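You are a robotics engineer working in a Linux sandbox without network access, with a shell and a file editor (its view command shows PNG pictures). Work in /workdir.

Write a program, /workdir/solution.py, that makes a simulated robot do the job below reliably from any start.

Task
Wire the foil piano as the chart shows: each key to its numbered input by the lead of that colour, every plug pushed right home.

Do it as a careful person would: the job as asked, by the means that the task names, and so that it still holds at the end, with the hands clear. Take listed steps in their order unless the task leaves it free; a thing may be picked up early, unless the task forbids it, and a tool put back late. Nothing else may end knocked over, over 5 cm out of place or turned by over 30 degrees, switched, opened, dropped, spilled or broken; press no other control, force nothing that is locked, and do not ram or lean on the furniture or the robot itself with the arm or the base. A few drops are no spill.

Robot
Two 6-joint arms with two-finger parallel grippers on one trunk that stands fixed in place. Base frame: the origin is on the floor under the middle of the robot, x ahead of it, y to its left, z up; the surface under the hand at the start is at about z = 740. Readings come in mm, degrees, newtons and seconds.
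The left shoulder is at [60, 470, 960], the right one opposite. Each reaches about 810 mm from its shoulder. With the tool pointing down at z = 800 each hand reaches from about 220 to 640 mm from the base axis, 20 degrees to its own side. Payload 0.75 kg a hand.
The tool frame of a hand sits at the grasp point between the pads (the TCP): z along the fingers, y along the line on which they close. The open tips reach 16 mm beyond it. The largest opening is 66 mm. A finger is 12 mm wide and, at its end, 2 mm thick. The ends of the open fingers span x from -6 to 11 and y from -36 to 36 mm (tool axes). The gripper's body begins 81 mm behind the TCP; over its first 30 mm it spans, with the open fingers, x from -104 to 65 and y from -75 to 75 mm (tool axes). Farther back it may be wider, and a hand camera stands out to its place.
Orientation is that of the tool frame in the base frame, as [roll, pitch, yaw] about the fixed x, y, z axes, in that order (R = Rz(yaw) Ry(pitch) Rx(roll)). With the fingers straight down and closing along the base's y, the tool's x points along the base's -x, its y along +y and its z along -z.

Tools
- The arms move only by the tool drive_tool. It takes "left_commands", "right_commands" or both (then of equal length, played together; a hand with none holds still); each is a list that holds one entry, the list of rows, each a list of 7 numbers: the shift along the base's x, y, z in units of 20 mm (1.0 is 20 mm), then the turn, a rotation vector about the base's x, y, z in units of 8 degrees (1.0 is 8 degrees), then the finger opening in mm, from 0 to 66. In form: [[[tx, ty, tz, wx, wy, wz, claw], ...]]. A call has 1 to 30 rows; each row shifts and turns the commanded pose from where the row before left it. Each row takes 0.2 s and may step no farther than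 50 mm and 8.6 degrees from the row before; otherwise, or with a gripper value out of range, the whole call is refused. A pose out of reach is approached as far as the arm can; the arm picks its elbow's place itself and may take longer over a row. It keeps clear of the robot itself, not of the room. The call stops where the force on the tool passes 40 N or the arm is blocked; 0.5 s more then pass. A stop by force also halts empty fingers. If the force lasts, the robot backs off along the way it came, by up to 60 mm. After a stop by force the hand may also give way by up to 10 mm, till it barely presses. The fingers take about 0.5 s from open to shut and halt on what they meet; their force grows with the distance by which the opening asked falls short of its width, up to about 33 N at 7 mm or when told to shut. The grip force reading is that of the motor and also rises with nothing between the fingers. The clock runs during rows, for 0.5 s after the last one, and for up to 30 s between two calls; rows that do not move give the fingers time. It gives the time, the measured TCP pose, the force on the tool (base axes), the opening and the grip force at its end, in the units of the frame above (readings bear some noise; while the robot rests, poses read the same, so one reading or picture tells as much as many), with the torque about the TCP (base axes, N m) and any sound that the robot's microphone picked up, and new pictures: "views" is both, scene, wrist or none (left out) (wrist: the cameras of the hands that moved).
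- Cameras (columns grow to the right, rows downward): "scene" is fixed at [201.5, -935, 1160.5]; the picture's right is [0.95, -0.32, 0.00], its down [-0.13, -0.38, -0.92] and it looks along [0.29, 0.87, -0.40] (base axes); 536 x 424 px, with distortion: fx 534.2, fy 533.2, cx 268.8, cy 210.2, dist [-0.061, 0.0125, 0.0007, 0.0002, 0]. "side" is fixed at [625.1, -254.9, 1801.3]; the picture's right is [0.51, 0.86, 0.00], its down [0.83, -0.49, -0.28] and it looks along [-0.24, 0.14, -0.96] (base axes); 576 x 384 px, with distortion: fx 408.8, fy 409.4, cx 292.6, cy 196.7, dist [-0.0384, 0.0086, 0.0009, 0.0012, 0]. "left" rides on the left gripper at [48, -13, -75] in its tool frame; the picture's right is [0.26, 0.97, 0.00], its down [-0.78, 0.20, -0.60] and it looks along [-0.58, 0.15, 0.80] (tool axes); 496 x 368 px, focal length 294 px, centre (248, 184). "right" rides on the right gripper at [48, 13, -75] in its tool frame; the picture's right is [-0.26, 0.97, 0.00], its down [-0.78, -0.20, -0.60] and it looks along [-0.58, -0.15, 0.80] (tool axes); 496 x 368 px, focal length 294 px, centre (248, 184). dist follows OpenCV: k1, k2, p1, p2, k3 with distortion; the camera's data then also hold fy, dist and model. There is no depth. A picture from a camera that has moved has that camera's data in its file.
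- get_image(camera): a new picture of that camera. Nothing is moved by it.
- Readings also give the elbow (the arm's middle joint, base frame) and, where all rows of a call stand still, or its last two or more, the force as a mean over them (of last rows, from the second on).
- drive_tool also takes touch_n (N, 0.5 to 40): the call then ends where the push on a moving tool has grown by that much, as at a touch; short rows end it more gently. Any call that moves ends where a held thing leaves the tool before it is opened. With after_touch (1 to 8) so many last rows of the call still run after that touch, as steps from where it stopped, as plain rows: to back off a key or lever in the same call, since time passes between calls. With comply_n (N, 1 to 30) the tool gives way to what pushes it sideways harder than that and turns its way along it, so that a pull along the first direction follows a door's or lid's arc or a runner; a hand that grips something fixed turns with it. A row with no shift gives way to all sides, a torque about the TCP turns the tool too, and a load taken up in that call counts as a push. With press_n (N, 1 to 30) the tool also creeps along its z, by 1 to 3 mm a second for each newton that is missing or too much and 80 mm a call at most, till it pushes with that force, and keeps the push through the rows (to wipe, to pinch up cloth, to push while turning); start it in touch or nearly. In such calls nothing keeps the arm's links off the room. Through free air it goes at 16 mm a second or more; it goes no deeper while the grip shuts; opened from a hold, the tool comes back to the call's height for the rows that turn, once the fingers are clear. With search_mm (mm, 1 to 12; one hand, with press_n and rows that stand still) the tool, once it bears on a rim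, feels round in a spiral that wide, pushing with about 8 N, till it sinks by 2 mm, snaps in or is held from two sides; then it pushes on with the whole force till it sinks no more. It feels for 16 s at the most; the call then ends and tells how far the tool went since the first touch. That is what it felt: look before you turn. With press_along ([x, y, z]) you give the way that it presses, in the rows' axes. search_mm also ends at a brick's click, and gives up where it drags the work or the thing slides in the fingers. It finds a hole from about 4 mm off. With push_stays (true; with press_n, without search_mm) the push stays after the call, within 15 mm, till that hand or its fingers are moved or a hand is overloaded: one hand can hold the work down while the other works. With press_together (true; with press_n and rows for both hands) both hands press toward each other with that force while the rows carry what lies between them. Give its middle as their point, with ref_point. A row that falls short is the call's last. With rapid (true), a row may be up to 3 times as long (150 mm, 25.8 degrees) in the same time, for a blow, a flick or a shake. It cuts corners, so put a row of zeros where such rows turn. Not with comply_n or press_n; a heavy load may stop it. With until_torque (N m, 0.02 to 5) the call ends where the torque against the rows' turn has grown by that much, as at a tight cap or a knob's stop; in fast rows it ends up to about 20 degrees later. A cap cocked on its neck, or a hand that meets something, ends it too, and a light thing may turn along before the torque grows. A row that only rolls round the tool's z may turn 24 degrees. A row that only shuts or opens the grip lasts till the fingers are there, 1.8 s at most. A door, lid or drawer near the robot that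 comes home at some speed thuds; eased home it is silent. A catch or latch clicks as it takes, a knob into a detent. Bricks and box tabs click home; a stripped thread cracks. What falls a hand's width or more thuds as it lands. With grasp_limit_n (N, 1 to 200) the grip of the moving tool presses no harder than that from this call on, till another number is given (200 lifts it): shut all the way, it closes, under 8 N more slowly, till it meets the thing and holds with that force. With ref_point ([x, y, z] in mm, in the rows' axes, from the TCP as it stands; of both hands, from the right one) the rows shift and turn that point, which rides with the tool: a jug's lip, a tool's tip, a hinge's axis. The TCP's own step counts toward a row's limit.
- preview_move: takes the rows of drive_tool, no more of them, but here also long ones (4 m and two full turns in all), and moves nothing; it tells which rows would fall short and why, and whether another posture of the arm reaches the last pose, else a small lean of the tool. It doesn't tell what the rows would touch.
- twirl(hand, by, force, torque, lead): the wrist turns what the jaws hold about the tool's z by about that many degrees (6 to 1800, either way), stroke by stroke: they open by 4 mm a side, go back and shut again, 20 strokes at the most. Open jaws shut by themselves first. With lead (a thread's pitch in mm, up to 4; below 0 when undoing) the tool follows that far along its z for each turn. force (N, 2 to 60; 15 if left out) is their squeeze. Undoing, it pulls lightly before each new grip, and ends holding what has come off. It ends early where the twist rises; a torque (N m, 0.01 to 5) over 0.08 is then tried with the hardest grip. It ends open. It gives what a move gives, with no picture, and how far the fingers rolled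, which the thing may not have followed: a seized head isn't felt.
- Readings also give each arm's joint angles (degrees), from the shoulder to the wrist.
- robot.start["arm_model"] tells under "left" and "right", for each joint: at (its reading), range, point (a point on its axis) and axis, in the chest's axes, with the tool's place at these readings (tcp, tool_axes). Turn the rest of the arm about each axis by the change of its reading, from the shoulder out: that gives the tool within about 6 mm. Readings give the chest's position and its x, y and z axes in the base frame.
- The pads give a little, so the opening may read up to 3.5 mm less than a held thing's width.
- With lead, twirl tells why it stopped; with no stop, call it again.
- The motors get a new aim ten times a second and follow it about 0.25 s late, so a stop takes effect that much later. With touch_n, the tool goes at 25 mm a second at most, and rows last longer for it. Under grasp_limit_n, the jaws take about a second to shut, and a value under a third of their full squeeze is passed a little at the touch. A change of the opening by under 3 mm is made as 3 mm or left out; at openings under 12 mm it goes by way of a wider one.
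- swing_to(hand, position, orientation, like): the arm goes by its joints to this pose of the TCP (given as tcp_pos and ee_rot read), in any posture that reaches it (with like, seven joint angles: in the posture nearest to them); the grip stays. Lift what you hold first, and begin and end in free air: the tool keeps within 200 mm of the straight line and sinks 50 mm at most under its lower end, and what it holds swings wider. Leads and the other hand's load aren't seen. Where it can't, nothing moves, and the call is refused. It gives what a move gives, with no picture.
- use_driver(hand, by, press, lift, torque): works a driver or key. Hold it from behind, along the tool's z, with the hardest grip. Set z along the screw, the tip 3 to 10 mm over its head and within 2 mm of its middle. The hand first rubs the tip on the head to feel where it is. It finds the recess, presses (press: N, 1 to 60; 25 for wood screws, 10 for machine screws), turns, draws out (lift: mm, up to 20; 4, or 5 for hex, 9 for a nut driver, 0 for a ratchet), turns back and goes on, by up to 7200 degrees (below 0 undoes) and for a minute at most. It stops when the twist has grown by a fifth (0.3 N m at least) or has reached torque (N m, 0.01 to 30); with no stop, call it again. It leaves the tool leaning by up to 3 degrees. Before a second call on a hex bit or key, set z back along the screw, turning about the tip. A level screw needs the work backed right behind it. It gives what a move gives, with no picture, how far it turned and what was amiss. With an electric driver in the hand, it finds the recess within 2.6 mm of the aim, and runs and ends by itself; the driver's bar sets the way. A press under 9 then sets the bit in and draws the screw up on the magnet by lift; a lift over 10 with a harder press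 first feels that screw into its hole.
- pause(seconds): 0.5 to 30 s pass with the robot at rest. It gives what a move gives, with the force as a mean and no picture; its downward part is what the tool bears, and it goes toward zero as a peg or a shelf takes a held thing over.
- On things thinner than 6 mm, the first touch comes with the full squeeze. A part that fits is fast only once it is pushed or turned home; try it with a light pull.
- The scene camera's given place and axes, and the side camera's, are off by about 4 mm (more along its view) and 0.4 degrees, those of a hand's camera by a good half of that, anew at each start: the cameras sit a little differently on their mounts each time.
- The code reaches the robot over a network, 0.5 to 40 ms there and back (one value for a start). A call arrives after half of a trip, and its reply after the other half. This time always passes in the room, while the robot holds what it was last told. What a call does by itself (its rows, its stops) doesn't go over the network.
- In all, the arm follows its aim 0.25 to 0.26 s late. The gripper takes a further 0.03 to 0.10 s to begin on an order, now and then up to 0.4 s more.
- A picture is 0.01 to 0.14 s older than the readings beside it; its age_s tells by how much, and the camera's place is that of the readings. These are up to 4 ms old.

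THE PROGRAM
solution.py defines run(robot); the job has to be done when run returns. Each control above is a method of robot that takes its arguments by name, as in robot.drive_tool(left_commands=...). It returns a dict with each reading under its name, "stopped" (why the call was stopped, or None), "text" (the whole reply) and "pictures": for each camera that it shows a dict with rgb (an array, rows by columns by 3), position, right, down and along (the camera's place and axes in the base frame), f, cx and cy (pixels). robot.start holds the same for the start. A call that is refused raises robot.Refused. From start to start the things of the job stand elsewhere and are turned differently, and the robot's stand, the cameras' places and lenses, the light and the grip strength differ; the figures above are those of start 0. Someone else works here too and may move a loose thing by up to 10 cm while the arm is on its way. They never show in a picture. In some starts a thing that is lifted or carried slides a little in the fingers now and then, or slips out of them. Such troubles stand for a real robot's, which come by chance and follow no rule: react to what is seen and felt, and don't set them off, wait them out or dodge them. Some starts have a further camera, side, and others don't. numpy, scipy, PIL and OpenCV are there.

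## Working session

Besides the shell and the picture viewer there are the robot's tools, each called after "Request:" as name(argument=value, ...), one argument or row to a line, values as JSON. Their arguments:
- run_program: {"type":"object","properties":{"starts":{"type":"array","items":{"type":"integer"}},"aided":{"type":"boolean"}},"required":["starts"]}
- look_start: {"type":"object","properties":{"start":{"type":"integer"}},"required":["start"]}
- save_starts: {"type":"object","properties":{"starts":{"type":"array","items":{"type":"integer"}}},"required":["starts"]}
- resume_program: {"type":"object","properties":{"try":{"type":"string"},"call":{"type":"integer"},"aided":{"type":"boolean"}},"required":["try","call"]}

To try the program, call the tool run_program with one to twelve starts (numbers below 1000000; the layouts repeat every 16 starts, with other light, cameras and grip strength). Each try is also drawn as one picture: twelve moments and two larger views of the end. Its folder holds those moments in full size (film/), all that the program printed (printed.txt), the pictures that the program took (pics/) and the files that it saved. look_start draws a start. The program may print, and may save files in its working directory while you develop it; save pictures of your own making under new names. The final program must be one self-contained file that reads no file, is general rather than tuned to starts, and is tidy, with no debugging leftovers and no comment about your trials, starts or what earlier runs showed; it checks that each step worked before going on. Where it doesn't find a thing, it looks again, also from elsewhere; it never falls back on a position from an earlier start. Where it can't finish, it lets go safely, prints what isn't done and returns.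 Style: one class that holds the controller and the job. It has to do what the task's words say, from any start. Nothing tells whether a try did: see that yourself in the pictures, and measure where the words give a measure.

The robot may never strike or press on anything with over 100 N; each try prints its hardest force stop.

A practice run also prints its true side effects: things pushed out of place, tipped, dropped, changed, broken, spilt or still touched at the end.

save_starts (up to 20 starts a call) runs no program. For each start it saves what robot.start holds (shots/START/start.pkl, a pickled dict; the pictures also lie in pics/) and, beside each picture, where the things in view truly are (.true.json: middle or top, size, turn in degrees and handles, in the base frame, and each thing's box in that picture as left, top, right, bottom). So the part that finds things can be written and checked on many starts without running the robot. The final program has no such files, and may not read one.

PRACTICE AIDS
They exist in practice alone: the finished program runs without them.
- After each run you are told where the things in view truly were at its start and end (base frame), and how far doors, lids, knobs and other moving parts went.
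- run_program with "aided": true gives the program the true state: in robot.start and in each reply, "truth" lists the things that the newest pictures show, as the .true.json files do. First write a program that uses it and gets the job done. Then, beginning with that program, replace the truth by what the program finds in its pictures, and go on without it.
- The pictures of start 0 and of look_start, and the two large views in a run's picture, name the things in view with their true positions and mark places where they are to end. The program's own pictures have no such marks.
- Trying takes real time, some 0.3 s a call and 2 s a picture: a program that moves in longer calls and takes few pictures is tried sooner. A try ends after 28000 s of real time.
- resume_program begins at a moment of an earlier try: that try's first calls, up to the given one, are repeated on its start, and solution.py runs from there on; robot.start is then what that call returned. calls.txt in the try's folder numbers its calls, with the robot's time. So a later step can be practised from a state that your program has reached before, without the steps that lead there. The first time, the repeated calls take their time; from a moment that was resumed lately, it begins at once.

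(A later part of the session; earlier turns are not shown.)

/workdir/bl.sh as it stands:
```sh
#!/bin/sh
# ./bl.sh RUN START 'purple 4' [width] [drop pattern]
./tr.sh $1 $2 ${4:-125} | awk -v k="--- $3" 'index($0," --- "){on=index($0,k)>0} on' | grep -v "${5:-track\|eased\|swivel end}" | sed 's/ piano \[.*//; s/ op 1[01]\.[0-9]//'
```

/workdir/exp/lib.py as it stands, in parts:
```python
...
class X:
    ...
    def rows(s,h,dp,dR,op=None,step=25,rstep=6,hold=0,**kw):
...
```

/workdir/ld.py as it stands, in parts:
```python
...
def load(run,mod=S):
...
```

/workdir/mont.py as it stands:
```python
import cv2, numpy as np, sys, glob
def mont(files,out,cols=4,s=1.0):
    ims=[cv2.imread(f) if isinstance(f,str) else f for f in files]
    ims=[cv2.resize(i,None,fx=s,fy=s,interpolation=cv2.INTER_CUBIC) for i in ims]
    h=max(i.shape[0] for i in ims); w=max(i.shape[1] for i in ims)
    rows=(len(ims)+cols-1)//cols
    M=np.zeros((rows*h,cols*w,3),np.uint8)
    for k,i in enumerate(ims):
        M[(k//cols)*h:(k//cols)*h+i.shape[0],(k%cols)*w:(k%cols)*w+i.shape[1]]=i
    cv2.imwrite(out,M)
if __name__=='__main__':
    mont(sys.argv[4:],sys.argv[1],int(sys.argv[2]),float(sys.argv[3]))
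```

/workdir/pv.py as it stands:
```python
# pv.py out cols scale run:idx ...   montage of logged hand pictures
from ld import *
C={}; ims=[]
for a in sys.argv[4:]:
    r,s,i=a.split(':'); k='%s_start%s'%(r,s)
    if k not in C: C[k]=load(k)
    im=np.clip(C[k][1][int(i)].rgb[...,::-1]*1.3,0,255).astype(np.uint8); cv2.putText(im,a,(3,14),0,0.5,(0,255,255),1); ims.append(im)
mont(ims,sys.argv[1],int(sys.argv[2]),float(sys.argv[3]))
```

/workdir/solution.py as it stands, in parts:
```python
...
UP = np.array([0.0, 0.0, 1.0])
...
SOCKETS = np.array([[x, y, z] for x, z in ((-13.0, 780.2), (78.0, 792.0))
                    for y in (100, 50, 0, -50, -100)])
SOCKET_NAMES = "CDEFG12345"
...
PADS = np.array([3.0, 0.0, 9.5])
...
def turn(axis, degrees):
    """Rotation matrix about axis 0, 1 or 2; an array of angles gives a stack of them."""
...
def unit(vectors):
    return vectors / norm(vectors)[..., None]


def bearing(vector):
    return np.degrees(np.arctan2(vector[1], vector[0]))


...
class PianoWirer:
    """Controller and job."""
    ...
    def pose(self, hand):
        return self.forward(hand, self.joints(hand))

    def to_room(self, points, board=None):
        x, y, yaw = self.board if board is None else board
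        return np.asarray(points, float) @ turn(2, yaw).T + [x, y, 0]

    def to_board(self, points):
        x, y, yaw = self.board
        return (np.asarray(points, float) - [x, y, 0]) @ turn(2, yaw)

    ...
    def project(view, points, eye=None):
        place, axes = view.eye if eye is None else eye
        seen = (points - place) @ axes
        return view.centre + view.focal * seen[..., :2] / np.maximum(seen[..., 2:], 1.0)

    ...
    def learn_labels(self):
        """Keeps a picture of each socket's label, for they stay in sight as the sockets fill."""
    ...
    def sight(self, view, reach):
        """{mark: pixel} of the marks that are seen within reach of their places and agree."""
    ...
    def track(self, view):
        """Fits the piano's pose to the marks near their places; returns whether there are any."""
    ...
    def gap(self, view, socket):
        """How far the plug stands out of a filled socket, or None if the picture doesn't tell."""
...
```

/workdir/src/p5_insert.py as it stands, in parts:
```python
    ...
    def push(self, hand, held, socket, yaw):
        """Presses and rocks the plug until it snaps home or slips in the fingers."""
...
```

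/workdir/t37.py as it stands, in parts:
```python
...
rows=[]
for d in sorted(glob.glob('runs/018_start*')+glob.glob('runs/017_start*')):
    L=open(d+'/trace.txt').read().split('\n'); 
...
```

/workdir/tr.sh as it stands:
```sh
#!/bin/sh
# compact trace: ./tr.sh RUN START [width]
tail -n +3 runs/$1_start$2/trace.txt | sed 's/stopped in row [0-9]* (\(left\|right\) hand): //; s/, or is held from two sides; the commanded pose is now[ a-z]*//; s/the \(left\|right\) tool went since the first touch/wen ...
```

View /tmp/a.png

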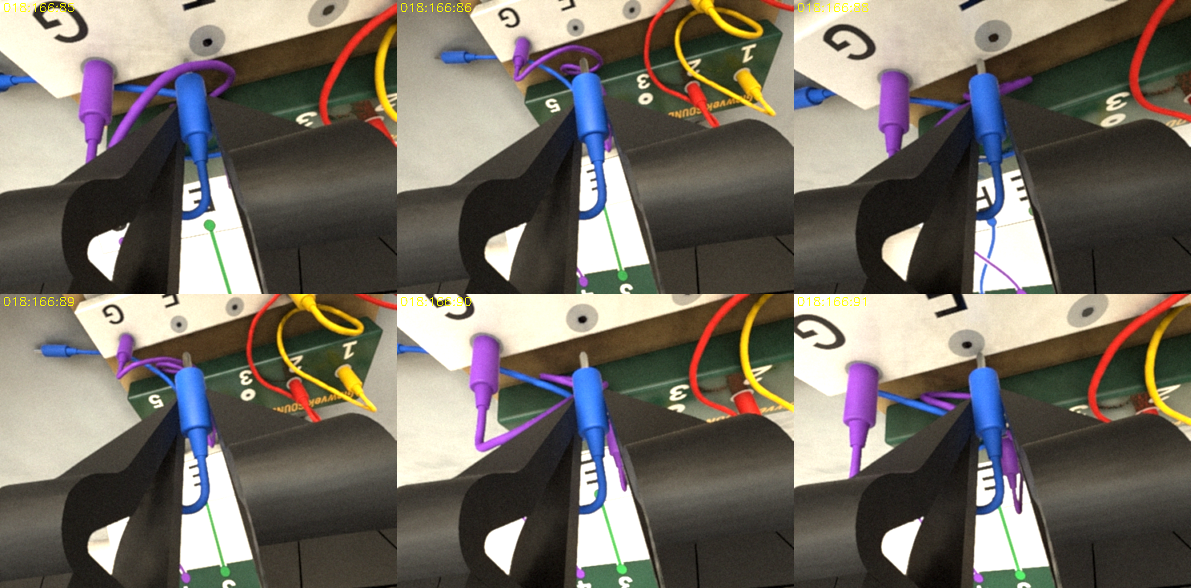

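```bash
cd /workdir && cat > t38.py <<'EOF'
from ld import *
from solution import *
run,a,b=sys.argv[1],int(sys.argv[2]),int(sys.argv[3])
w,V=load(run); raw=pickle.load(open('runs/%s/raw.pkl'%run,'rb'))
w.board=[v for v in V if v.call<=a][-1].board
for n,h,kw,r,stop,_ in raw:
    if a<=n<=b:
        w.reading={h+'_'+k:v for k,v in r.items()}; p,ax=w.pose(h); rows=np.array(kw[h+'_commands'][0])
        print(n,h[0],len(rows),'shift',rows[:,:3].sum(0)*20,'pads',w.to_board(p+ax@PADS),'F',np.array(r['wrist_force']),{k:v for k,v in kw.items() if 'comm' not in k},str(stop)[:40])
EOF
python3 t38.py 018_start163 144 159; python3 t38.py 018_start169 728 746; python3 pv.py /tmp/a.png 3 0.8 018:163:44 018:163:45 018:169:138
```

```text
145 r 30 shift [-131.3  -38.1 -104.3] pads [-162.2  -60.1  826.3] F [0.7 0.8 0.7] {} None
146 r 3 shift [0. 0. 0.] pads [-162.5  -60.3  826.1] F [0.1 0.2 0.9] {} None
147 r 5 shift [  0.2   0.3 -28.3] pads [-162.9  -60.   797.7] F [0.1 0.4 0.9] {} None
148 r 4 shift [ 3.8  1.8 -6.6] pads [-162.5  -61.   790.1] F [-1.5 -1.6  0.2] {} None
149 r 5 shift [  0.6   0.9 -16.3] pads [-161.4  -59.   781.2] F [1.2 0.1 1.1] {'touch_n': 5} stopped in row 5 (right hand): the force
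150 r 2 shift [ -0.8  -0.8 -12.3] pads [-162.1  -59.8  781.4] F [-0.5  0.2  1.6] {'touch_n': 5} stopped in row 2 (right hand): the force
151 r 6 shift [-7.6  0.9 55.8] pads [-169.5  -62.   830. ] F [ 0.7  0.  -1.3] {} None
153 r 4 shift [  7.    0.7 -19.1] pads [-164.1  -59.3  819.3] F [-2.  -1.9  0.9] {} None
154 r 5 shift [  1.6  -2.4 -21.8] pads [-162.3  -61.1  797.7] F [-1.6 -1.5  1.7] {} None
155 r 4 shift [-1.6  2.2 -8.1] pads [-161.8  -60.6  790. ] F [-2.1 -1.1  0.8] {} None
156 r 5 shift [ -2.8  -0.3 -17.3] pads [-164.   -60.3  780.1] F [-1.2 -0.3  0.5] {'touch_n': 5} stopped in row 5 (right hand): the force
157 r 2 shift [  0.5  -2.3 -12.7] pads [-163.7  -60.1  779.9] F [0.5 0.9 2.7] {'touch_n': 5} stopped in row 2 (right hand): the force
158 r 6 shift [-7.5  0.9 55.7] pads [-173.2  -61.4  828.6] F [ 0.5  0.3 -1.3] {} None
729 l 30 shift [-125.3   20.6  -92.6] pads [-168.    41.   825.4] F [-0.9  0.8  0.1] {} None
730 l 2 shift [0. 0. 0.] pads [-168.    41.1  825.3] F [-0.1  0.3  1. ] {} None
731 l 6 shift [ -1.2  -5.6 -13.8] pads [-168.2   39.3  798. ] F [ 3.2 -2.6 -1.8] {} None
732 l 4 shift [  2.8   2.2 -15.1] pads [-167.4   38.4  793.3] F [-3.   3.2  0. ] {} None
733 l 5 shift [ -0.1   0.3 -15.7] pads [-166.5   38.3  780.7] F [-0.7  1.4  0.2] {'touch_n': 5} None
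734 l 6 shift [-9.7 -3.3 62.2] pads [-175.7   41.5  826.6] F [ 1.6 -0.7 -1.6] {} None
736 l 4 shift [ 10.2   2.3 -19.4] pads [-168.4   39.6  820.9] F [-3.8  3.4  0.1] {} None
737 l 5 shift [ -1.2  -1.4 -18.4] pads [-168.1   38.4  803.1] F [-2.   1.3  1.2] {} None
738 l 4 shift [ -1.    3.7 -13. ] pads [-168.8   40.   790.8] F [-0.7  0.2  0.5] {} None
739 l 4 shift [ 2.3 -1.4  4.4] pads [-168.2   40.7  793.5] F [-2.7  2.7  0.7] {} None
740 l 4 shift [-0.6 -2.1 -0.9] pads [-166.9   39.   792.7] F [-3.4  3.   1.2] {} None
741 l 5 shift [ -2.9   1.2 -19.3] pads [-167.2   40.1  775. ] F [0.2 1.8 1.4] {'touch_n': 5} None
742 l 3 shift [0. 0. 0.] pads [-167.2   40.4  774.6] F [ 0.7 -0.5  0.9] {'grasp_limit_n': 3} None
743 l 17 shift [24.3 -3.  19.7] pads [-148.5   35.5  781.6] F [ 1.4 -3.2 -1.9] {} None
744 l 3 shift [0. 0. 0.] pads [-148.5   35.4  781.7] F [ 1.4 -3.1 -0.8] {'grasp_limit_n': 200} None
745 l 6 shift [-8.3 -1.8 53.2] pads [-150.6   37.2  832.7] F [-0.2 -0.4 -1.6] {} None
```

View /tmp/a.png

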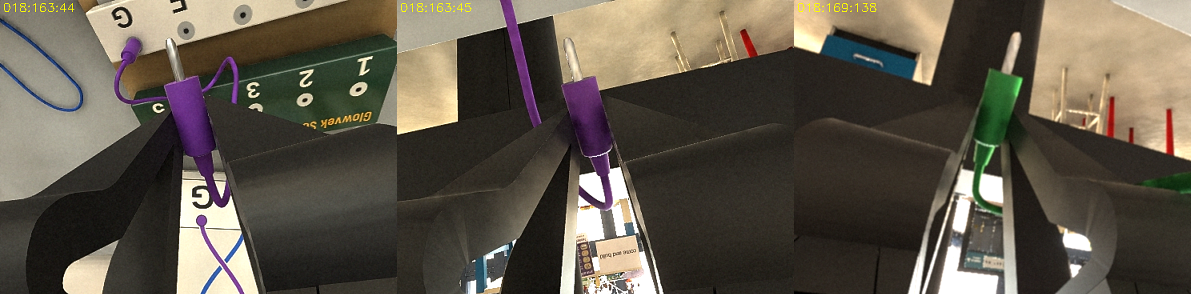

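```bash
cd /workdir && cat > t39.py <<'EOF'
import sys,re,glob,numpy as np
for d in sorted(glob.glob('runs/01[78]_start*')):
    L=open(d+'/trace.txt').read().split('\n'); last=None
    for k,l in enumerate(L):
        m=re.search(r'examined (.).* at \[(.*?)\] yaw (\S+).*err \[(.*?)\].*true (\S+)',l)
        if m: last=m
        q=re.search(r'lowered by (\S+)',l)
        if q and last:
            p=np.array(last[2].split(),float)
            if 140<abs(p[1])<172 and abs(p[0])<140:
                nx=[x for x in L[k+1:k+3] if 'picked' in x]
                print(d[-3:],last[1],p,'yaw',last[3],'erry',last[4].split()[1],'t',last[5],'short',q[1],re.sub(r'.*lean (\S+) mid (\[.*?\]).*',r'\1 \2',nx[0]) if nx else '')
EOF
python3 t39.py | awk '!s[$1 $2 int($4/3)]++' | head -24
```

```text
161 r [  -2.1 -169.7  750.8] yaw -92 erry -1.3 t 73 short 1.3 74.9 [ 6.6 -0.7  6.9]
161 l [ -8.8 165.  750.8] yaw 106 erry 1. t 74 short 2.2 80.6 [8.  1.  6.3]
161 l [ 10.4 165.3 752.2] yaw 94 erry 1.9 t 73 short 1.5 72.8 [ 9.3  1.  10.5]
162 r [-101.1  166.7  746. ] yaw -172 erry 0.9 t 85 short 12.3 
162 r [-101.   168.8  745.7] yaw -166 erry 1.8 t 86 short 13.5 
163 r [-106.5 -170.6  747. ] yaw -171 erry -0.6 t 90 short 2.5 
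163 l [-65.7 165.  745.1] yaw 27 erry -2.1 t 87 short 2.7 98.5 [ 9.8 -1.2  8.1]
163 l [ 26.1 164.9 753.3] yaw 83 erry 1.8 t 73 short 0.9 75.5 [10.1 -0.7 12. ]
164 r [ -90.6 -157.2  746.9] yaw 99 erry 13.2 t 90 short 0.2 52.2 [4.2 1.  7.3]
164 r [ -18.8 -160.5  743.8] yaw 133 erry 0.5 t 90 short 0.6 70.6 [8.8 0.8 9.6]
166 r [ -35.6 -158.1  745.5] yaw 8 erry 0.3 t 90 short 1.3 92.5 [ 7.7 -0.8  7.3]
168 r [-130.2 -161.4  748.9] yaw -68 erry 0.3 t 75 short 3.6 62.3 [5.3 0.7 8.9]
169 l [ 97.7 143.2 753.7] yaw 102 erry -2.1 t 37 short 37.5 
169 l [100.1 142.8 754.1] yaw 99 erry -2.2 t 37 short 36.3 
169 l [-71.  157.9 745.3] yaw -144 erry 1.4 t 90 short 15.8 
172 l [-46.9 158.9 744.2] yaw -139 erry -0.7 t 90 short 12.1 
172 l [-46.8 159.2 743.2] yaw -139 erry -0.4 t 90 short 13.9 
172 l [-64.  170.1 742.7] yaw -85 erry -0.1 t 91 short 2.1 62.1 [ 5.7 -1.5 10. ]
172 r [ -67.  -149.1  747. ] yaw 170 erry -1.7 t 70 short 22.3 
173 r [-123.5 -149.2  745.1] yaw 165 erry -0.5 t 90 short 22.6 
175 r [ -36.7 -154.4  751.2] yaw 31 erry 0.9 t 81 short 11.8 
175 r [ -35.9 -150.3  741.3] yaw 5 erry 0.4 t 97 short 21.7 
175 r [ -40.1 -153.7  743.6] yaw 26 erry 0.3 t 90 short 20.1 
175 l [ 83.1 158.7 744.1] yaw -42 erry 0.6 t 90 short 2.3 91.3 [9.5 0.6 9. ]
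```

```bash
cd /workdir && grep -n -A3 'examined.*-35.6' runs/018_start166/trace.txt | cut -c1-100; n=$(grep 'examined.*-35.6' runs/018_start166/trace.txt | cut -d/ -f1); python3 t38.py 018_start166 $n $((n+6)); python3 t38.py 018_start172 197 204;  python3 t38.py 018_start172 210 214
```

```text
226:583/112 t1303 examined r q 1.00 at [ -35.6 -158.1  745.5] yaw 8 slope -5 | err [-2.1  0.3 -0.7] 
227-589/112 t1313    lowered by 1.3 raised -0.5
228-594/113 t1325 picked r q 1.00 lean 92.5 mid [ 7.7 -0.8  7.3] op 10.9 | err [-4.1  1.   1.7] tilt
229-594/113 t1325    track [7, 14, 17] [ 0.8 -0.7  1.2  0.3] res 0.4
584 r 9 shift [ -0.9  -3.7 -95.4] pads [ -42.4 -160.2  768.6] F [-2.8 -1.6  0.3] {} None
585 r 4 shift [ 3.2  1.5 -6.8] pads [ -40.2 -158.8  760.7] F [-2.8 -2.   1.1] {} None
586 r 4 shift [ 0.1 -1.2  1.2] pads [ -39.2 -159.1  761.5] F [-2.5 -1.9  0.3] {} None
587 r 5 shift [ -3.4   0.2 -19.1] pads [ -35.5 -157.5  753.7] F [-0.6 -1.9  5. ] {'touch_n': 5} stopped in row 5 (right hand): the force
588 r 3 shift [ -7.8  -2.2 -15.7] pads [ -38.2 -159.6  753.5] F [-2.3 -1.4  0.2] {'touch_n': 5} stopped in row 3 (right hand): the force
589 r 3 shift [ -4.2  -1.  -15.5] pads [ -39.8 -162.   746.1] F [-1.  -2.   1.8] {'touch_n': 5} stopped in row 3 (right hand): the force
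197 l 5 shift [  7.5  -0.3 -17.3] pads [-43.8 161.2 768.6] F [-1.7  1.5  1.2] {} None
198 l 4 shift [ -3.4   2.4 -11.2] pads [-44.8 162.3 757.8] F [-0.5  0.6  0.6] {} None
199 l 4 shift [ 2.4 -5.6 11.7] pads [-44.3 162.2 760.9] F [-1.   1.3 -0.1] {} None
200 l 4 shift [-3.1 -0.5 -7.7] pads [-44.8 161.9 760.8] F [-2.5  2.6  0.6] {} None
201 l 4 shift [ 0.4 -0.6 -0.7] pads [-43.9 160.8 759.7] F [-1.3  1.2  0.8] {} None
202 l 4 shift [  1.1   5.2 -17.7] pads [-43.8 163.5 757.3] F [-0.7  1.   0.2] {'touch_n': 5} stopped in row 2 (left hand): the force 
203 l 4 shift [ -4.5  -1.  -20.4] pads [-41.9 162.6 756.5] F [-0.7  1.2 -0.6] {'touch_n': 5} stopped in row 3 (left hand): the force 
204 l 7 shift [-3.4 -4.8 44.6] pads [-46.1 161.7 790.2] F [-0.9 -0.1 -1. ] {} None
210 l 5 shift [  3.4   1.9 -21.3] pads [-44.3 163.2 766.7] F [-0.4  0.1  0.9] {} None
211 l 4 shift [-0.6 -6.6 -5. ] pads [-44.4 163.4 758.9] F [-1.7  2.1  1. ] {} None
212 l 4 shift [-1.3 -0.9  0.5] pads [-44.8 162.4 759.8] F [-2.   2.1  1.1] {} None
213 l 4 shift [ 0.4 -1.  -0.3] pads [-44.4 161.7 759.6] F [-2.2  2.   0.9] {} None
214 l 4 shift [  1.    3.9 -17.3] pads [-43.3 161.5 758.8] F [ 0.1  0.8 -0.1] {'touch_n': 5} stopped in row 3 (left hand): the force 
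```

```bash
cd /workdir && cat > t40.py <<'EOF'
import sys,re,glob,numpy as np
Z=[]
for d in sorted(glob.glob('runs/%s_start*'%sys.argv[1])):
    L=open(d+'/trace.txt').read().split('\n')
    for k,l in enumerate(L):
        m=re.search(r'SEATED (\w+) (\w) \[(.*?)\]',l)
        if m:
            z=float(m[3].split()[2]); j=k
            while not re.search(' at . q|regripped',L[j]): j-=1
            s=' '.join(('*' if 'snap' in x else '') if 'push' not in x else '%s:%s'%(re.search(r'push(\S+)',x)[1].replace(',0,0',''),re.search(r'tip \[.* (\S+) *\] rot',x)[1]) for x in L[j-2:k] if 'snap' in x or 'push' in x)
            Z.append((z,m[2].isdigit()))
            if z>12.9 or len(sys.argv)>2 and np.random.rand()<0.12: print(d[-3:],m[1][0]+m[2],z,s)
import collections; print(sorted(collections.Counter(Z).items()))
EOF
python3 t40.py 018 1
```

```text
160 p4 14.0 8:-10. 13:-9.8 16:-11.1 17,3,0:-14. 17,-3,0:-14.8 17,0,2:-14.9 * 17,0,-2:-15.2
160 bF 11.8 8:-10.5 13:-10.4 16:-10.4 17,3,0:-10.7 * 17,-3,0:-15.1
160 g3 12.0 8:-8.1 13:-8.5 16:-8.5 17,3,0:-8.6 17,-3,0:-11.2 17,0,2:-11.3 17,0,-2:-12. 18,6,0:-12.1 * 18,-6,0:-17.
161 gE 11.8 8:-7.9 * 13:-14.6
161 g3 12.0 8:-7.8 13:-8.5 16:-9.3 17,3,0:-9.2 * 17,-3,0:-14.6
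162 p4 14.0 8:-7.4 13:-9.2 16:-11.1 * 17,3,0:-12.3
162 bF 14.8 8:-6.5 13:-7.4 16:-8.4 17,3,0:-8.9 17,-3,0:-10.9 * 17,0,2:-11.7
162 rC 11.8 8:-8.4 13:-9.5 * 16:-14.2
163 rC 10.8 8:-8.3 13:-9.2 * 16:-14.3
168 p4 12.0 8:-8.8 13:-10.2 * 16:-15.2
168 bF 11.8 8:-7.6 13:-8. * 16:-13.3
[((10.8, False), 3), ((11.0, True), 2), ((11.8, False), 48), ((12.0, True), 39), ((14.0, True), 2), ((14.8, False), 1)]
```

```bash
cd /workdir && cat > t41.py <<'EOF'
from ld import *
from solution import *
import re
R=[];I=[]; ims=[]
for d in sorted(glob.glob('runs/018_start*')):
    L=open(d+'/trace.txt').read().split('\n'); 
    if not any('hover' in l for l in L): continue
    w,V=load(d[5:]); n0=[int(re.search(r'/(\d+)',l)[1]) for l in L if ' mark ' in l][0]; B0=V[n0].board; w.board=B0; w.filled={}; w.former_boards=[]
    w.sightings=[(v,0) for v in V[:21]]; w.labels={}; w.learn_labels(); out=[]
    for l in L:
        m=re.search(r'/(\d+) t\d+ SEATED (\w+) (\w) \[(.*?)\]',l)
        if m:
            v=V[int(m[1])]; k=SOCKET_NAMES.index(m[3]); w.filled=v.filled; w.board=B0; z=float(m[4].split()[2])-11.9
            f=w.sight(v,8); w.track(v); g=w.gap(v,k)
            out.append('%s:%s%s'%(m[3],'-' if g is None else '%.1f'%g,'!' if z>1 else '')+('' if f else '?'))
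            if z>1 or len(ims)<3 or g is None or g>1.5:
                c=w.project(v,w.to_room(SOCKETS[k])).astype(int); M=np.array([[3,0,-3*(c[0]-40)],[0,3,-3*(c[1]-30)]],float)
                o=cv2.warpAffine(v.rgb[...,::-1],M,(240,240),flags=cv2.INTER_CUBIC); cv2.putText(o,d[-3:]+' '+out[-1],(3,14),0,0.5,(0,0,255),1); ims.append(o)
    print(d[-3:],' '.join(out))
mont(ims[:15],'/tmp/a.png',5,1)
EOF
python3 t41.py
```

```text
160 D:-1.3 1:-1.2? G:-0.9 4:2.2! C:-1.0 2:-2.6 F:-0.9 5:-1.1? E:-2.0 3:-0.1?
161 G:-1.0 4:0.3 D:-0.2 1:-1.2? F:-1.5 5:-1.1? C:1.7 2:-1.3? E:-1.8 3:-?
162 G:-1.0 4:1.1! F:1.2! 5:-0.8? C:-1.6 2:-1.1? E:-1.1 3:-0.0
163 G:-1.9 4:-1.3 D:-1.4 1:-1.4? F:-1.2 5:-1.4? C:2.1 2:-1.6? E:-0.4 3:0.4?
164 D:-1.8 1:-0.9? G:-0.2 4:0.8? F:-1.3 5:4.7?
166 D:1.8 1:-0.8? G:-1.2 4:-0.1 C:-2.0 2:-2.4? F:-1.4 5:0.5? E:-1.4 3:-1.7?
168 G:-2.0 4:-0.2 D:3.0 1:4.3? C:-0.9 2:-0.9? F:-1.1 5:-2.0? E:-2.3 3:-2.0?
169 G:-1.9 4:0.1? D:1.1 1:-0.1? C:-1.3? C:-0.8 2:-? F:-0.4 5:-? E:2.4
172 D:-0.3 D:-1.7 1:-0.6? F:-0.9 5:1.7? G:-1.5
173 G:-0.5 4:-0.4 F:-1.1 5:0.1? D:-1.0 D:1.9
175 G:-1.6 G:-1.9 4:-1.4 D:-1.1 1:-0.5? F:0.3 5:1.7? C:-2.1 C:-?
```

View /tmp/a.png

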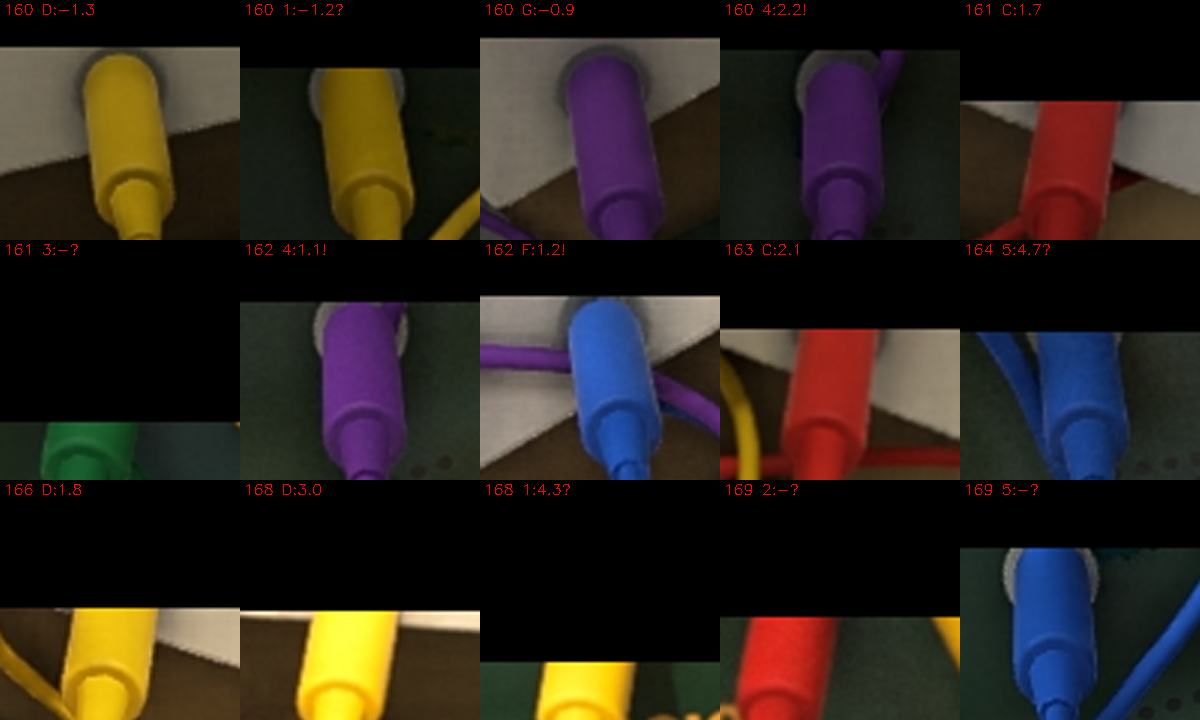

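```bash
cd /workdir && cat > t42.py <<'EOF'
from ld import *
from solution import *
import re
A=[]
for d in sorted(glob.glob('runs/018_start*')):
    L=open(d+'/trace.txt').read().split('\n'); 
    if not any('hover' in l for l in L): continue
    st,_=pickle.load(open(d+'/log.pkl','rb')); w=PianoWirer.__new__(PianoWirer); w.__dict__.update(st)
    raw={r[0]:r for r in pickle.load(open(d+'/raw.pkl','rb'))}
    for l in L:
        m=re.search(r'^(\d+)/.*lowered tip \[(.*?)\]',l)
        if not m: continue
        n=int(m[1]); tip=np.array(m[2].split(),float); k=n
        while 'touch_n' in raw[k][2]: k-=1
        def T(j):
            h=raw[j][1]; w.reading={h+'_'+a:v for a,v in raw[j][3].items()}; p,ax=w.pose(h); return p+ax@(PADS+29*turn(1,28)@UP),ax
        e,ax=T(n); Y=turn(2,bearing(-ax[:,0]))
        A.append([*((T(k-1)[0]-e)@Y+tip),*((T(k)[0]-e)@Y+tip),*((T(k+1)[0]-e)@Y+tip),*tip,n-k])
A=np.array(A); B=A[A[:,11]>-1.5]
for X in (A,B):
    print(len(X)); print('mean',X.mean(0)); print('std ',X.std(0))
print(B[:14])
EOF
python3 t42.py
```

```text
129
mean [ 0.1 -0.1  6.9  0.4 -0.1  3.7  0.5  0.1 -0.7  0.2  0.1 -1.4  2. ]
std  [0.9 1.  1.  1.4 1.7 1.5 1.4 1.2 1.6 1.6 1.  2.2 0.6]
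74
mean [-0.   0.   7.   0.4 -0.   3.4  0.9  0.1  0.2  0.9  0.2  0.1  1.8]
std  [0.9 0.9 0.9 1.3 1.7 1.3 1.3 1.3 1.1 1.4 1.2 1.1 0.4]
[[ 1.6 -1.2  8.6  0.3 -1.5  3.   1.1 -0.8 -1.1  2.  -0.6 -0.8  2. ]
 [-0.4 -0.2  6.7  2.7  1.9  4.7  1.8  0.7 -0.9  1.4  0.5 -0.9  2. ]
 [-0.2 -1.   7.4 -1.7  0.2  3.3 -2.5 -0.2 -1.4 -1.   0.2 -1.2  2. ]
 [-0.8 -1.5  7.   0.9  0.6  2.1  1.   1.5 -0.5  1.   1.6 -0.5  2. ]
 [ 1.7  0.8  6.   0.5  1.2  3.6  0.8 -0.1 -0.  -0.4 -0.1 -0.2  2. ]
 [-0.4 -0.2  6.6  0.3  1.1  3.4  2.7  0.4 -1.3  2.   0.1 -1.3  2. ]
 [-0.2  0.2  7.1 -0.5 -0.3  2.8  0.9 -1.3 -0.1 -1.1 -0.1 -1.1  2. ]
 [ 0.7 -3.   6.3 -2.1  3.   2.5  1.8 -2.9 -1.   1.9 -2.9 -1.   2. ]
 [-0.3 -0.3  6.5 -0.3 -0.7  3.2  2.1 -2.2 -0.3  2.4 -2.2 -0.3  2. ]
 [-0.   0.8  7.4 -0.9 -2.9  4.5  2.4 -2.2 -0.7  1.8 -1.6 -0.7  2. ]
 [ 0.6  0.4  9.5  1.5  1.8  2.9  1.9  1.8  0.7  1.9  1.8  0.7  1. ]
 [ 0.3 -0.4  7.3  0.3 -1.1  3.2  0.8 -0.9  0.7  1.3 -0.4  0.5  2. ]
 [ 0.1  0.1  7.4 -2.2 -1.7  1.5 -1.2 -0.9  1.4 -1.2 -0.9  1.4  1. ]
 [-0.6  0.5  6.6  3.3  0.1  4.4  3.7  0.6  2.5  3.7  0.6  2.5  1. ]]
```

```bash
cd /workdir && grep -n 'NONE' runs/018_start1{69,72}/trace.txt | cut -c1-80; ./bl.sh 018 172 'yellow 1' 120 'track\|eased\|found\|push\|pull\|examined\|lowered by\|missed' | sed -n '12,40p'
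```

```text
runs/018_start169/trace.txt:182:482/102 t936 swivelled left NONE 11.0
runs/018_start172/trace.txt:129:374/74 t783 swivelled left NONE 11.0
runs/018_start172/trace.txt:153:450/85 t949 swivelled left NONE 2.9
288/62 t596 --- yellow 1
305/65 t630 picked l q 0.89 lean 99.5 mid [8.9 -1.6 8.6] | err [-5.2 -0.2 0.9] tilt 85 true 83
313/65 t648 limit 3 aim 30
315/65 t654 swivel end [-3. -0.8 -0.7]
318/66 t657 swivelled l q 0.89 lean 22.7 mid [6.7 -1.2 11.3] | err [-3.5 1.9 -0.7] tilt 8 true 8
322/67 t667 hover l q 1.00 lean 25.8 mid [6.3 -1. 12.7] yaw -26 | err [-3.1 -0. -2.4] tilt 4 true 1
331/67 t681 lowered tip [1. 0.2 -2.2] rot [0.1 -0.4 0.1] F [-5.1 1. 0.4]
332/67 t681 drive None ['went: [-1.3, 1.2, -1.9]']
332/67 t699 searched tip [2.6 -0.5 -4.2] rot [-0. -1.9 0.4] F [8. -0.2 5.6]
333/68 t699 at l q 1.00 true-sock [5.3 -0.9 25. ] | err [-4. -0.2 -3.7] tilt 2 true 9
333/68 t699 engaged? [-3.5 2.7 3.2] 23.8 1.0
338/69 t708 picked l q 0.95 lean 19.8 mid [5.5 -1. 10.7] | err [-4. -0.6 -0.9] tilt 2 true 2
341/70 t715 hover l q 0.97 lean 22.0 mid [5.5 -1. 11.5] yaw -37 | err [-4.3 -0.1 -2.8] tilt 2 true 2
350/70 t729 lowered tip [1.4 1.4 -2.4] rot [0.3 -0.5 0. ] F [-5.1 0.7 0.1]
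351/70 t729 drive it sank and bears again['went: [-5.9, 2.4, -5.3]']
351/70 t739 searched tip [-1.2 -1. -7.8] rot [0.5 -1.7 -0.5] F [-1.6 0.6 2.4]
352/71 t739 at l q 0.97 true-sock [1.2 -0.2 21. ] | err [-3.5 0.4 -3.4] tilt 2 true 4
352/71 t739 engaged? [1.6 -0.4 7.6] 23.8 1.0
358/72 t749 at l q 0.97 true-sock [-13.6 11.8 12. ] | err [-3.6 -0.1 -9.1] tilt 1 true 60
358/72 t749 engaged? [13.5 -13.3 11.1] 18.4 0.4
363/73 t760 picked l q 0.48 lean 89.1 mid [9.7 -2.4 5.5] | err [-11.2 -1.6 -2.3] tilt 72 true 55
369/73 t774 limit 5 aim 30
371/73 t781 swivel end [2.5 -0.6 -2.4]
374/74 t783 swivelled left NONE 11.0
374/74 t783 lay down left [-85. 180. 755.5]
404/80 t854 picked l q 0.89 lean 62.1 mid [5.7 -1.5 10. ] | err [-4.7 -0. 0.2] tilt 49 true 69
413/81 t872 swivelled l q 1.00 lean 59.4 mid [5.9 -1.3 10.5] | err [-3. 1.2 -0.8] tilt 21 true 46
417/81 t878 limit 7 aim 30
419/81 t882 swivel end [-6.4 -2.6 2.6]
```

```bash
cd /workdir && ./tr.sh 018 172 | sed -n '/^352\//,/^358\//p' | cut -c1-120;  python3 pv.py /tmp/a.png 3 0.8 018:172:71 018:172:72 018:172:74 018:172:80 018:172:81 018:169:102
```

```text
352/71 t739 at l q 0.97 true-sock [1.2 -0.2 21. ] | err [-3.5 0.4 -3.4] tilt 2 true 4
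352/71 t739 engaged? [1.6 -0.4 7.6] 23.8 1.0
353/71 t742 push8,0,0 tip [-2.4 -0.9 -6. ] rot [0.3 0. -0.1] F [-0.4 -0.2 1.7] op 11.0
354/71 t743 push13,0,0 tip [-7.9 -1. -9.1] rot [0.1 1.4 0.2] F [2.5 0.8 17.5] op 11.0
355/71 t745 push16,0,0 tip [-10. -1. -10.5] rot [0.1 0.8 0.2] F [7. 0.3 16.3] op 11.0
356/71 t747 push17,3,0 tip [-11.9 -0.8 -11.4] rot [0.1 3. 0.1] F [-2. -0.4 16.3] op 11.0
357/71 t749 push17,-3,0 tip [-20.6 -1. -22.6] rot [-0.2 -0.6 -0.7] F [0.3 1.2 16.5] op 11.0
358/72 t749 at l q 0.97 true-sock [-13.6 11.8 12. ] | err [-3.6 -0.1 -9.1] tilt 1 true 60
```

View /tmp/a.png

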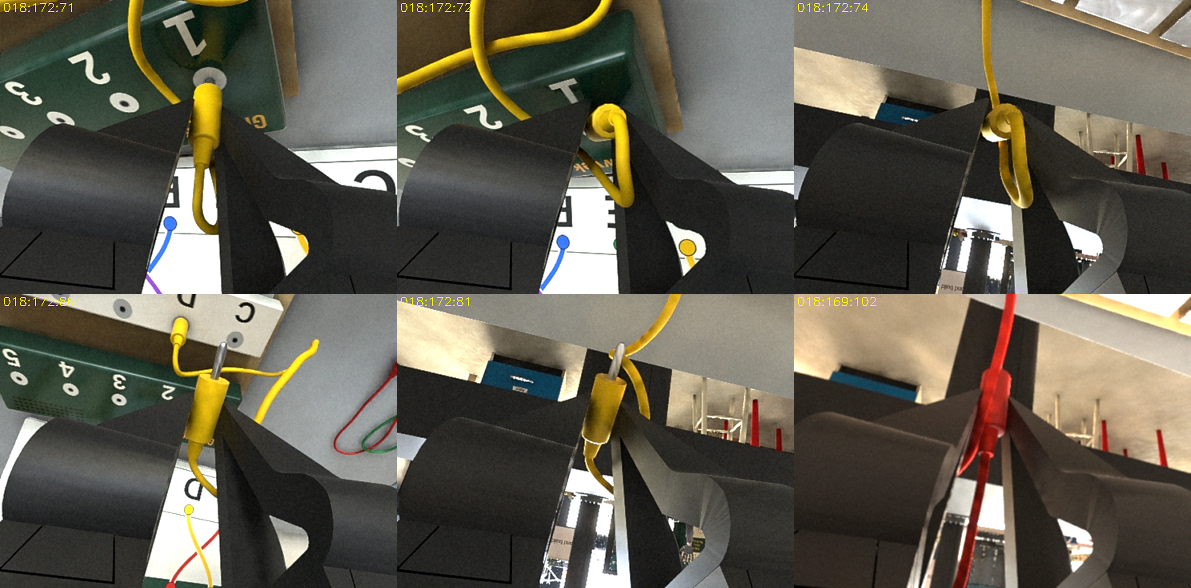

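```bash
cd /workdir && python3 - <<'EOF'
import re,glob,json,numpy as np
np.set_printoptions(precision=1,suppress=True,linewidth=200)
D=[]
for d in sorted(glob.glob('runs/018_start*')):
    cur=[];e=None
    for l in open(d+'/trace.txt'):
        m=re.search(r'engaged\? \[(.*?)\]',l)
        m2=re.search(r'(push\d\S*|lowered|searched) tip \[(.*?)\]',l)
        if m2:
            p=np.array(m2[2].split(),float)
            if 'push' in m2[1]: cur.append(p)
            else: start=p; cur=[]
        if 'SEATED' in l and cur: c=np.array(cur); D.append([np.hypot(*(c[:,:2]-start[:2]).T).max(),np.hypot(*c[:,:2].T).max(),start[2],c[0,2]]); cur=[]
D=np.array(D); print(np.percentile(D,[0,5,50,90,97,100],axis=0))
J=json.load(open('shots/13/pics/000_scene.true.json')); J=J if isinstance(J,list) else J.get('things',J)
for t in J: print({k:v for k,v in t.items() if k in('name','centre','size','yaw')})
EOF
```

```text
[[  0.2   0.1 -10.2 -10.5]
 [  0.3   0.5  -9.4  -9.5]
 [  1.1   1.8  -7.7  -7.8]
 [  2.6   3.   -4.7  -5.2]
 [  3.6   4.4  -4.3  -4.6]
 [  4.3   9.8  -4.   -4.1]]
{'name': 'red patch lead', 'centre': [590.0, 178.0, 743.0]}
{'name': 'red plug', 'centre': [501.0, 242.0, 746.0], 'size': [12.0, 12.0, 51.0], 'yaw': 64.0}
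{'name': 'red plug', 'centre': [484.0, 206.0, 746.0], 'size': [12.0, 12.0, 51.0], 'yaw': 64.0}
{'name': 'yellow patch lead', 'centre': [475.0, 196.0, 744.0]}
{'name': 'yellow plug', 'centre': [364.0, 201.0, 746.0], 'size': [12.0, 12.0, 51.0], 'yaw': 105.0}
{'name': 'yellow plug', 'centre': [375.0, 162.0, 746.0], 'size': [12.0, 12.0, 51.0], 'yaw': 105.0}
{'name': 'green patch lead', 'centre': [514.0, 384.0, 743.0]}
{'name': 'green plug', 'centre': [407.0, 359.0, 746.0], 'size': [12.0, 12.0, 51.0], 'yaw': 114.0}
{'name': 'green plug', 'centre': [423.0, 322.0, 746.0], 'size': [12.0, 12.0, 51.0], 'yaw': 114.0}
{'name': 'blue patch lead', 'centre': [452.0, -402.0, 743.0]}
{'name': 'blue plug', 'centre': [359.0, -343.0, 746.0], 'size': [12.0, 12.0, 51.0], 'yaw': 68.0}
{'name': 'blue plug', 'centre': [344.0, -380.0, 746.0], 'size': [12.0, 12.0, 51.0], 'yaw': 68.0}
{'name': 'purple patch lead', 'centre': [581.0, -332.0, 743.0]}
{'name': 'purple plug', 'centre': [482.0, -283.0, 746.0], 'size': [12.0, 12.0, 51.0], 'yaw': 75.0}
{'name': 'purple plug', 'centre': [471.0, -322.0, 746.0], 'size': [12.0, 12.0, 51.0], 'yaw': 75.0}
{'name': 'foil piano', 'centre': [482.0, -79.0, 766.0], 'size': [280.0, 280.0, 52.0], 'yaw': -91.0}
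```

```bash
cd /workdir && cat > t43.py <<'EOF'
from ld import *
from solution import *
import re
for d in sorted(glob.glob('runs/%s_start*'%sys.argv[1])):
    L=open(d+'/trace.txt').read().split('\n'); 
    if not any(' gaps ' in l for l in L): continue
    w,V=load(d[5:]); n0=[int(re.search(r'/(\d+)',l)[1]) for l in L if ' mark ' in l][0]; B0=V[n0].board; w.board=B0; w.filled={}; w.former_boards=[]
    w.sightings=[(v,0) for v in V[:21]]; w.labels={}; w.learn_labels(); G={}
    for v in V[-5:]:
        w.filled=v.filled; w.board=B0
        if not w.track(v): continue
        for k in v.filled:
            g=w.gap(v,k); ray=unit(v.eye[0]-w.to_room(SOCKETS[k]))
            if g is not None: G.setdefault(k,[]).append('%.0f@%.0f'%(g,np.degrees(np.arccos(ray[2]))))
    print(d[-3:],' | '.join(SOCKET_NAMES[k]+': '+' '.join(G.get(k,[])) for k in sorted(w.filled)))
EOF
python3 t43.py 018
```

```text
160 C: 0@29 | D:  | E: -2@28 -3@30 | F: -2@35 -1@26 | G: -1@27 -3@32 | 1: -0@47 -1@39 | 2: -1@46 1@37 -0@43 -0@44 | 3: -0@47 -0@47 -0@39 0@37 2@42 | 4: 0@46 2@44 2@34 2@43 | 5: 1@53 -1@46 1@36 1@47
161 C: -2@25 -1@40 | D: -0@26 -1@31 | E: 3@32 | F: -0@40 0@30 | G: -1@26 | 1: -0@45 -0@37 | 2: 5@45 0@56 0@38 -1@46 | 3: 3@48 -0@52 -1@42 | 4: -0@49 -0@38 -1@40 | 5: -1@48 0@36 -0@42
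162 C: 1@32 | E: -1@28 -0@32 | F: 2@34 4@27 | G: -1@27 | 2: -0@46 1@37 -0@44 -0@45 | 3: -1@47 0@48 -0@38 -0@42 | 4: 2@46 3@43 2@35 5@43 | 5: 1@52 0@47 1@36
163 C: -1@23 -2@37 | D: 0@43 | E: 0@35 -0@36 | F: -0@42 -0@30 | G: -0@29 | 1: -1@44 0@37 | 2: 5@45 0@40 | 3: 2@48 1@52 1@43 | 4: 0@49 -1@39 -0@43 | 5: 0@49 0@39 1@46
166 C: -1@25 | D: 1@27 | E: 1@33 | F: -2@41 1@31 -2@30 | G: 0@47 -1@27 -0@40 | 1: -1@45 0@37 0@45 | 2: -0@46 1@38 -2@43 | 3: 1@48 1@52 0@43 | 4: 0@50 1@39 1@46 | 5: 1@48 2@37
168 C: -0@29 | D: -0@39 | E: -1@27 -1@31 | F: 0@34 -0@26 | G: 0@27 | 1: 1@46 5@40 | 2: -1@45 2@37 0@44 6@45 | 3: 0@46 1@48 1@38 0@43 | 4: -1@46 0@43 -0@35 -1@43 | 5: 1@52 1@46 1@36
```

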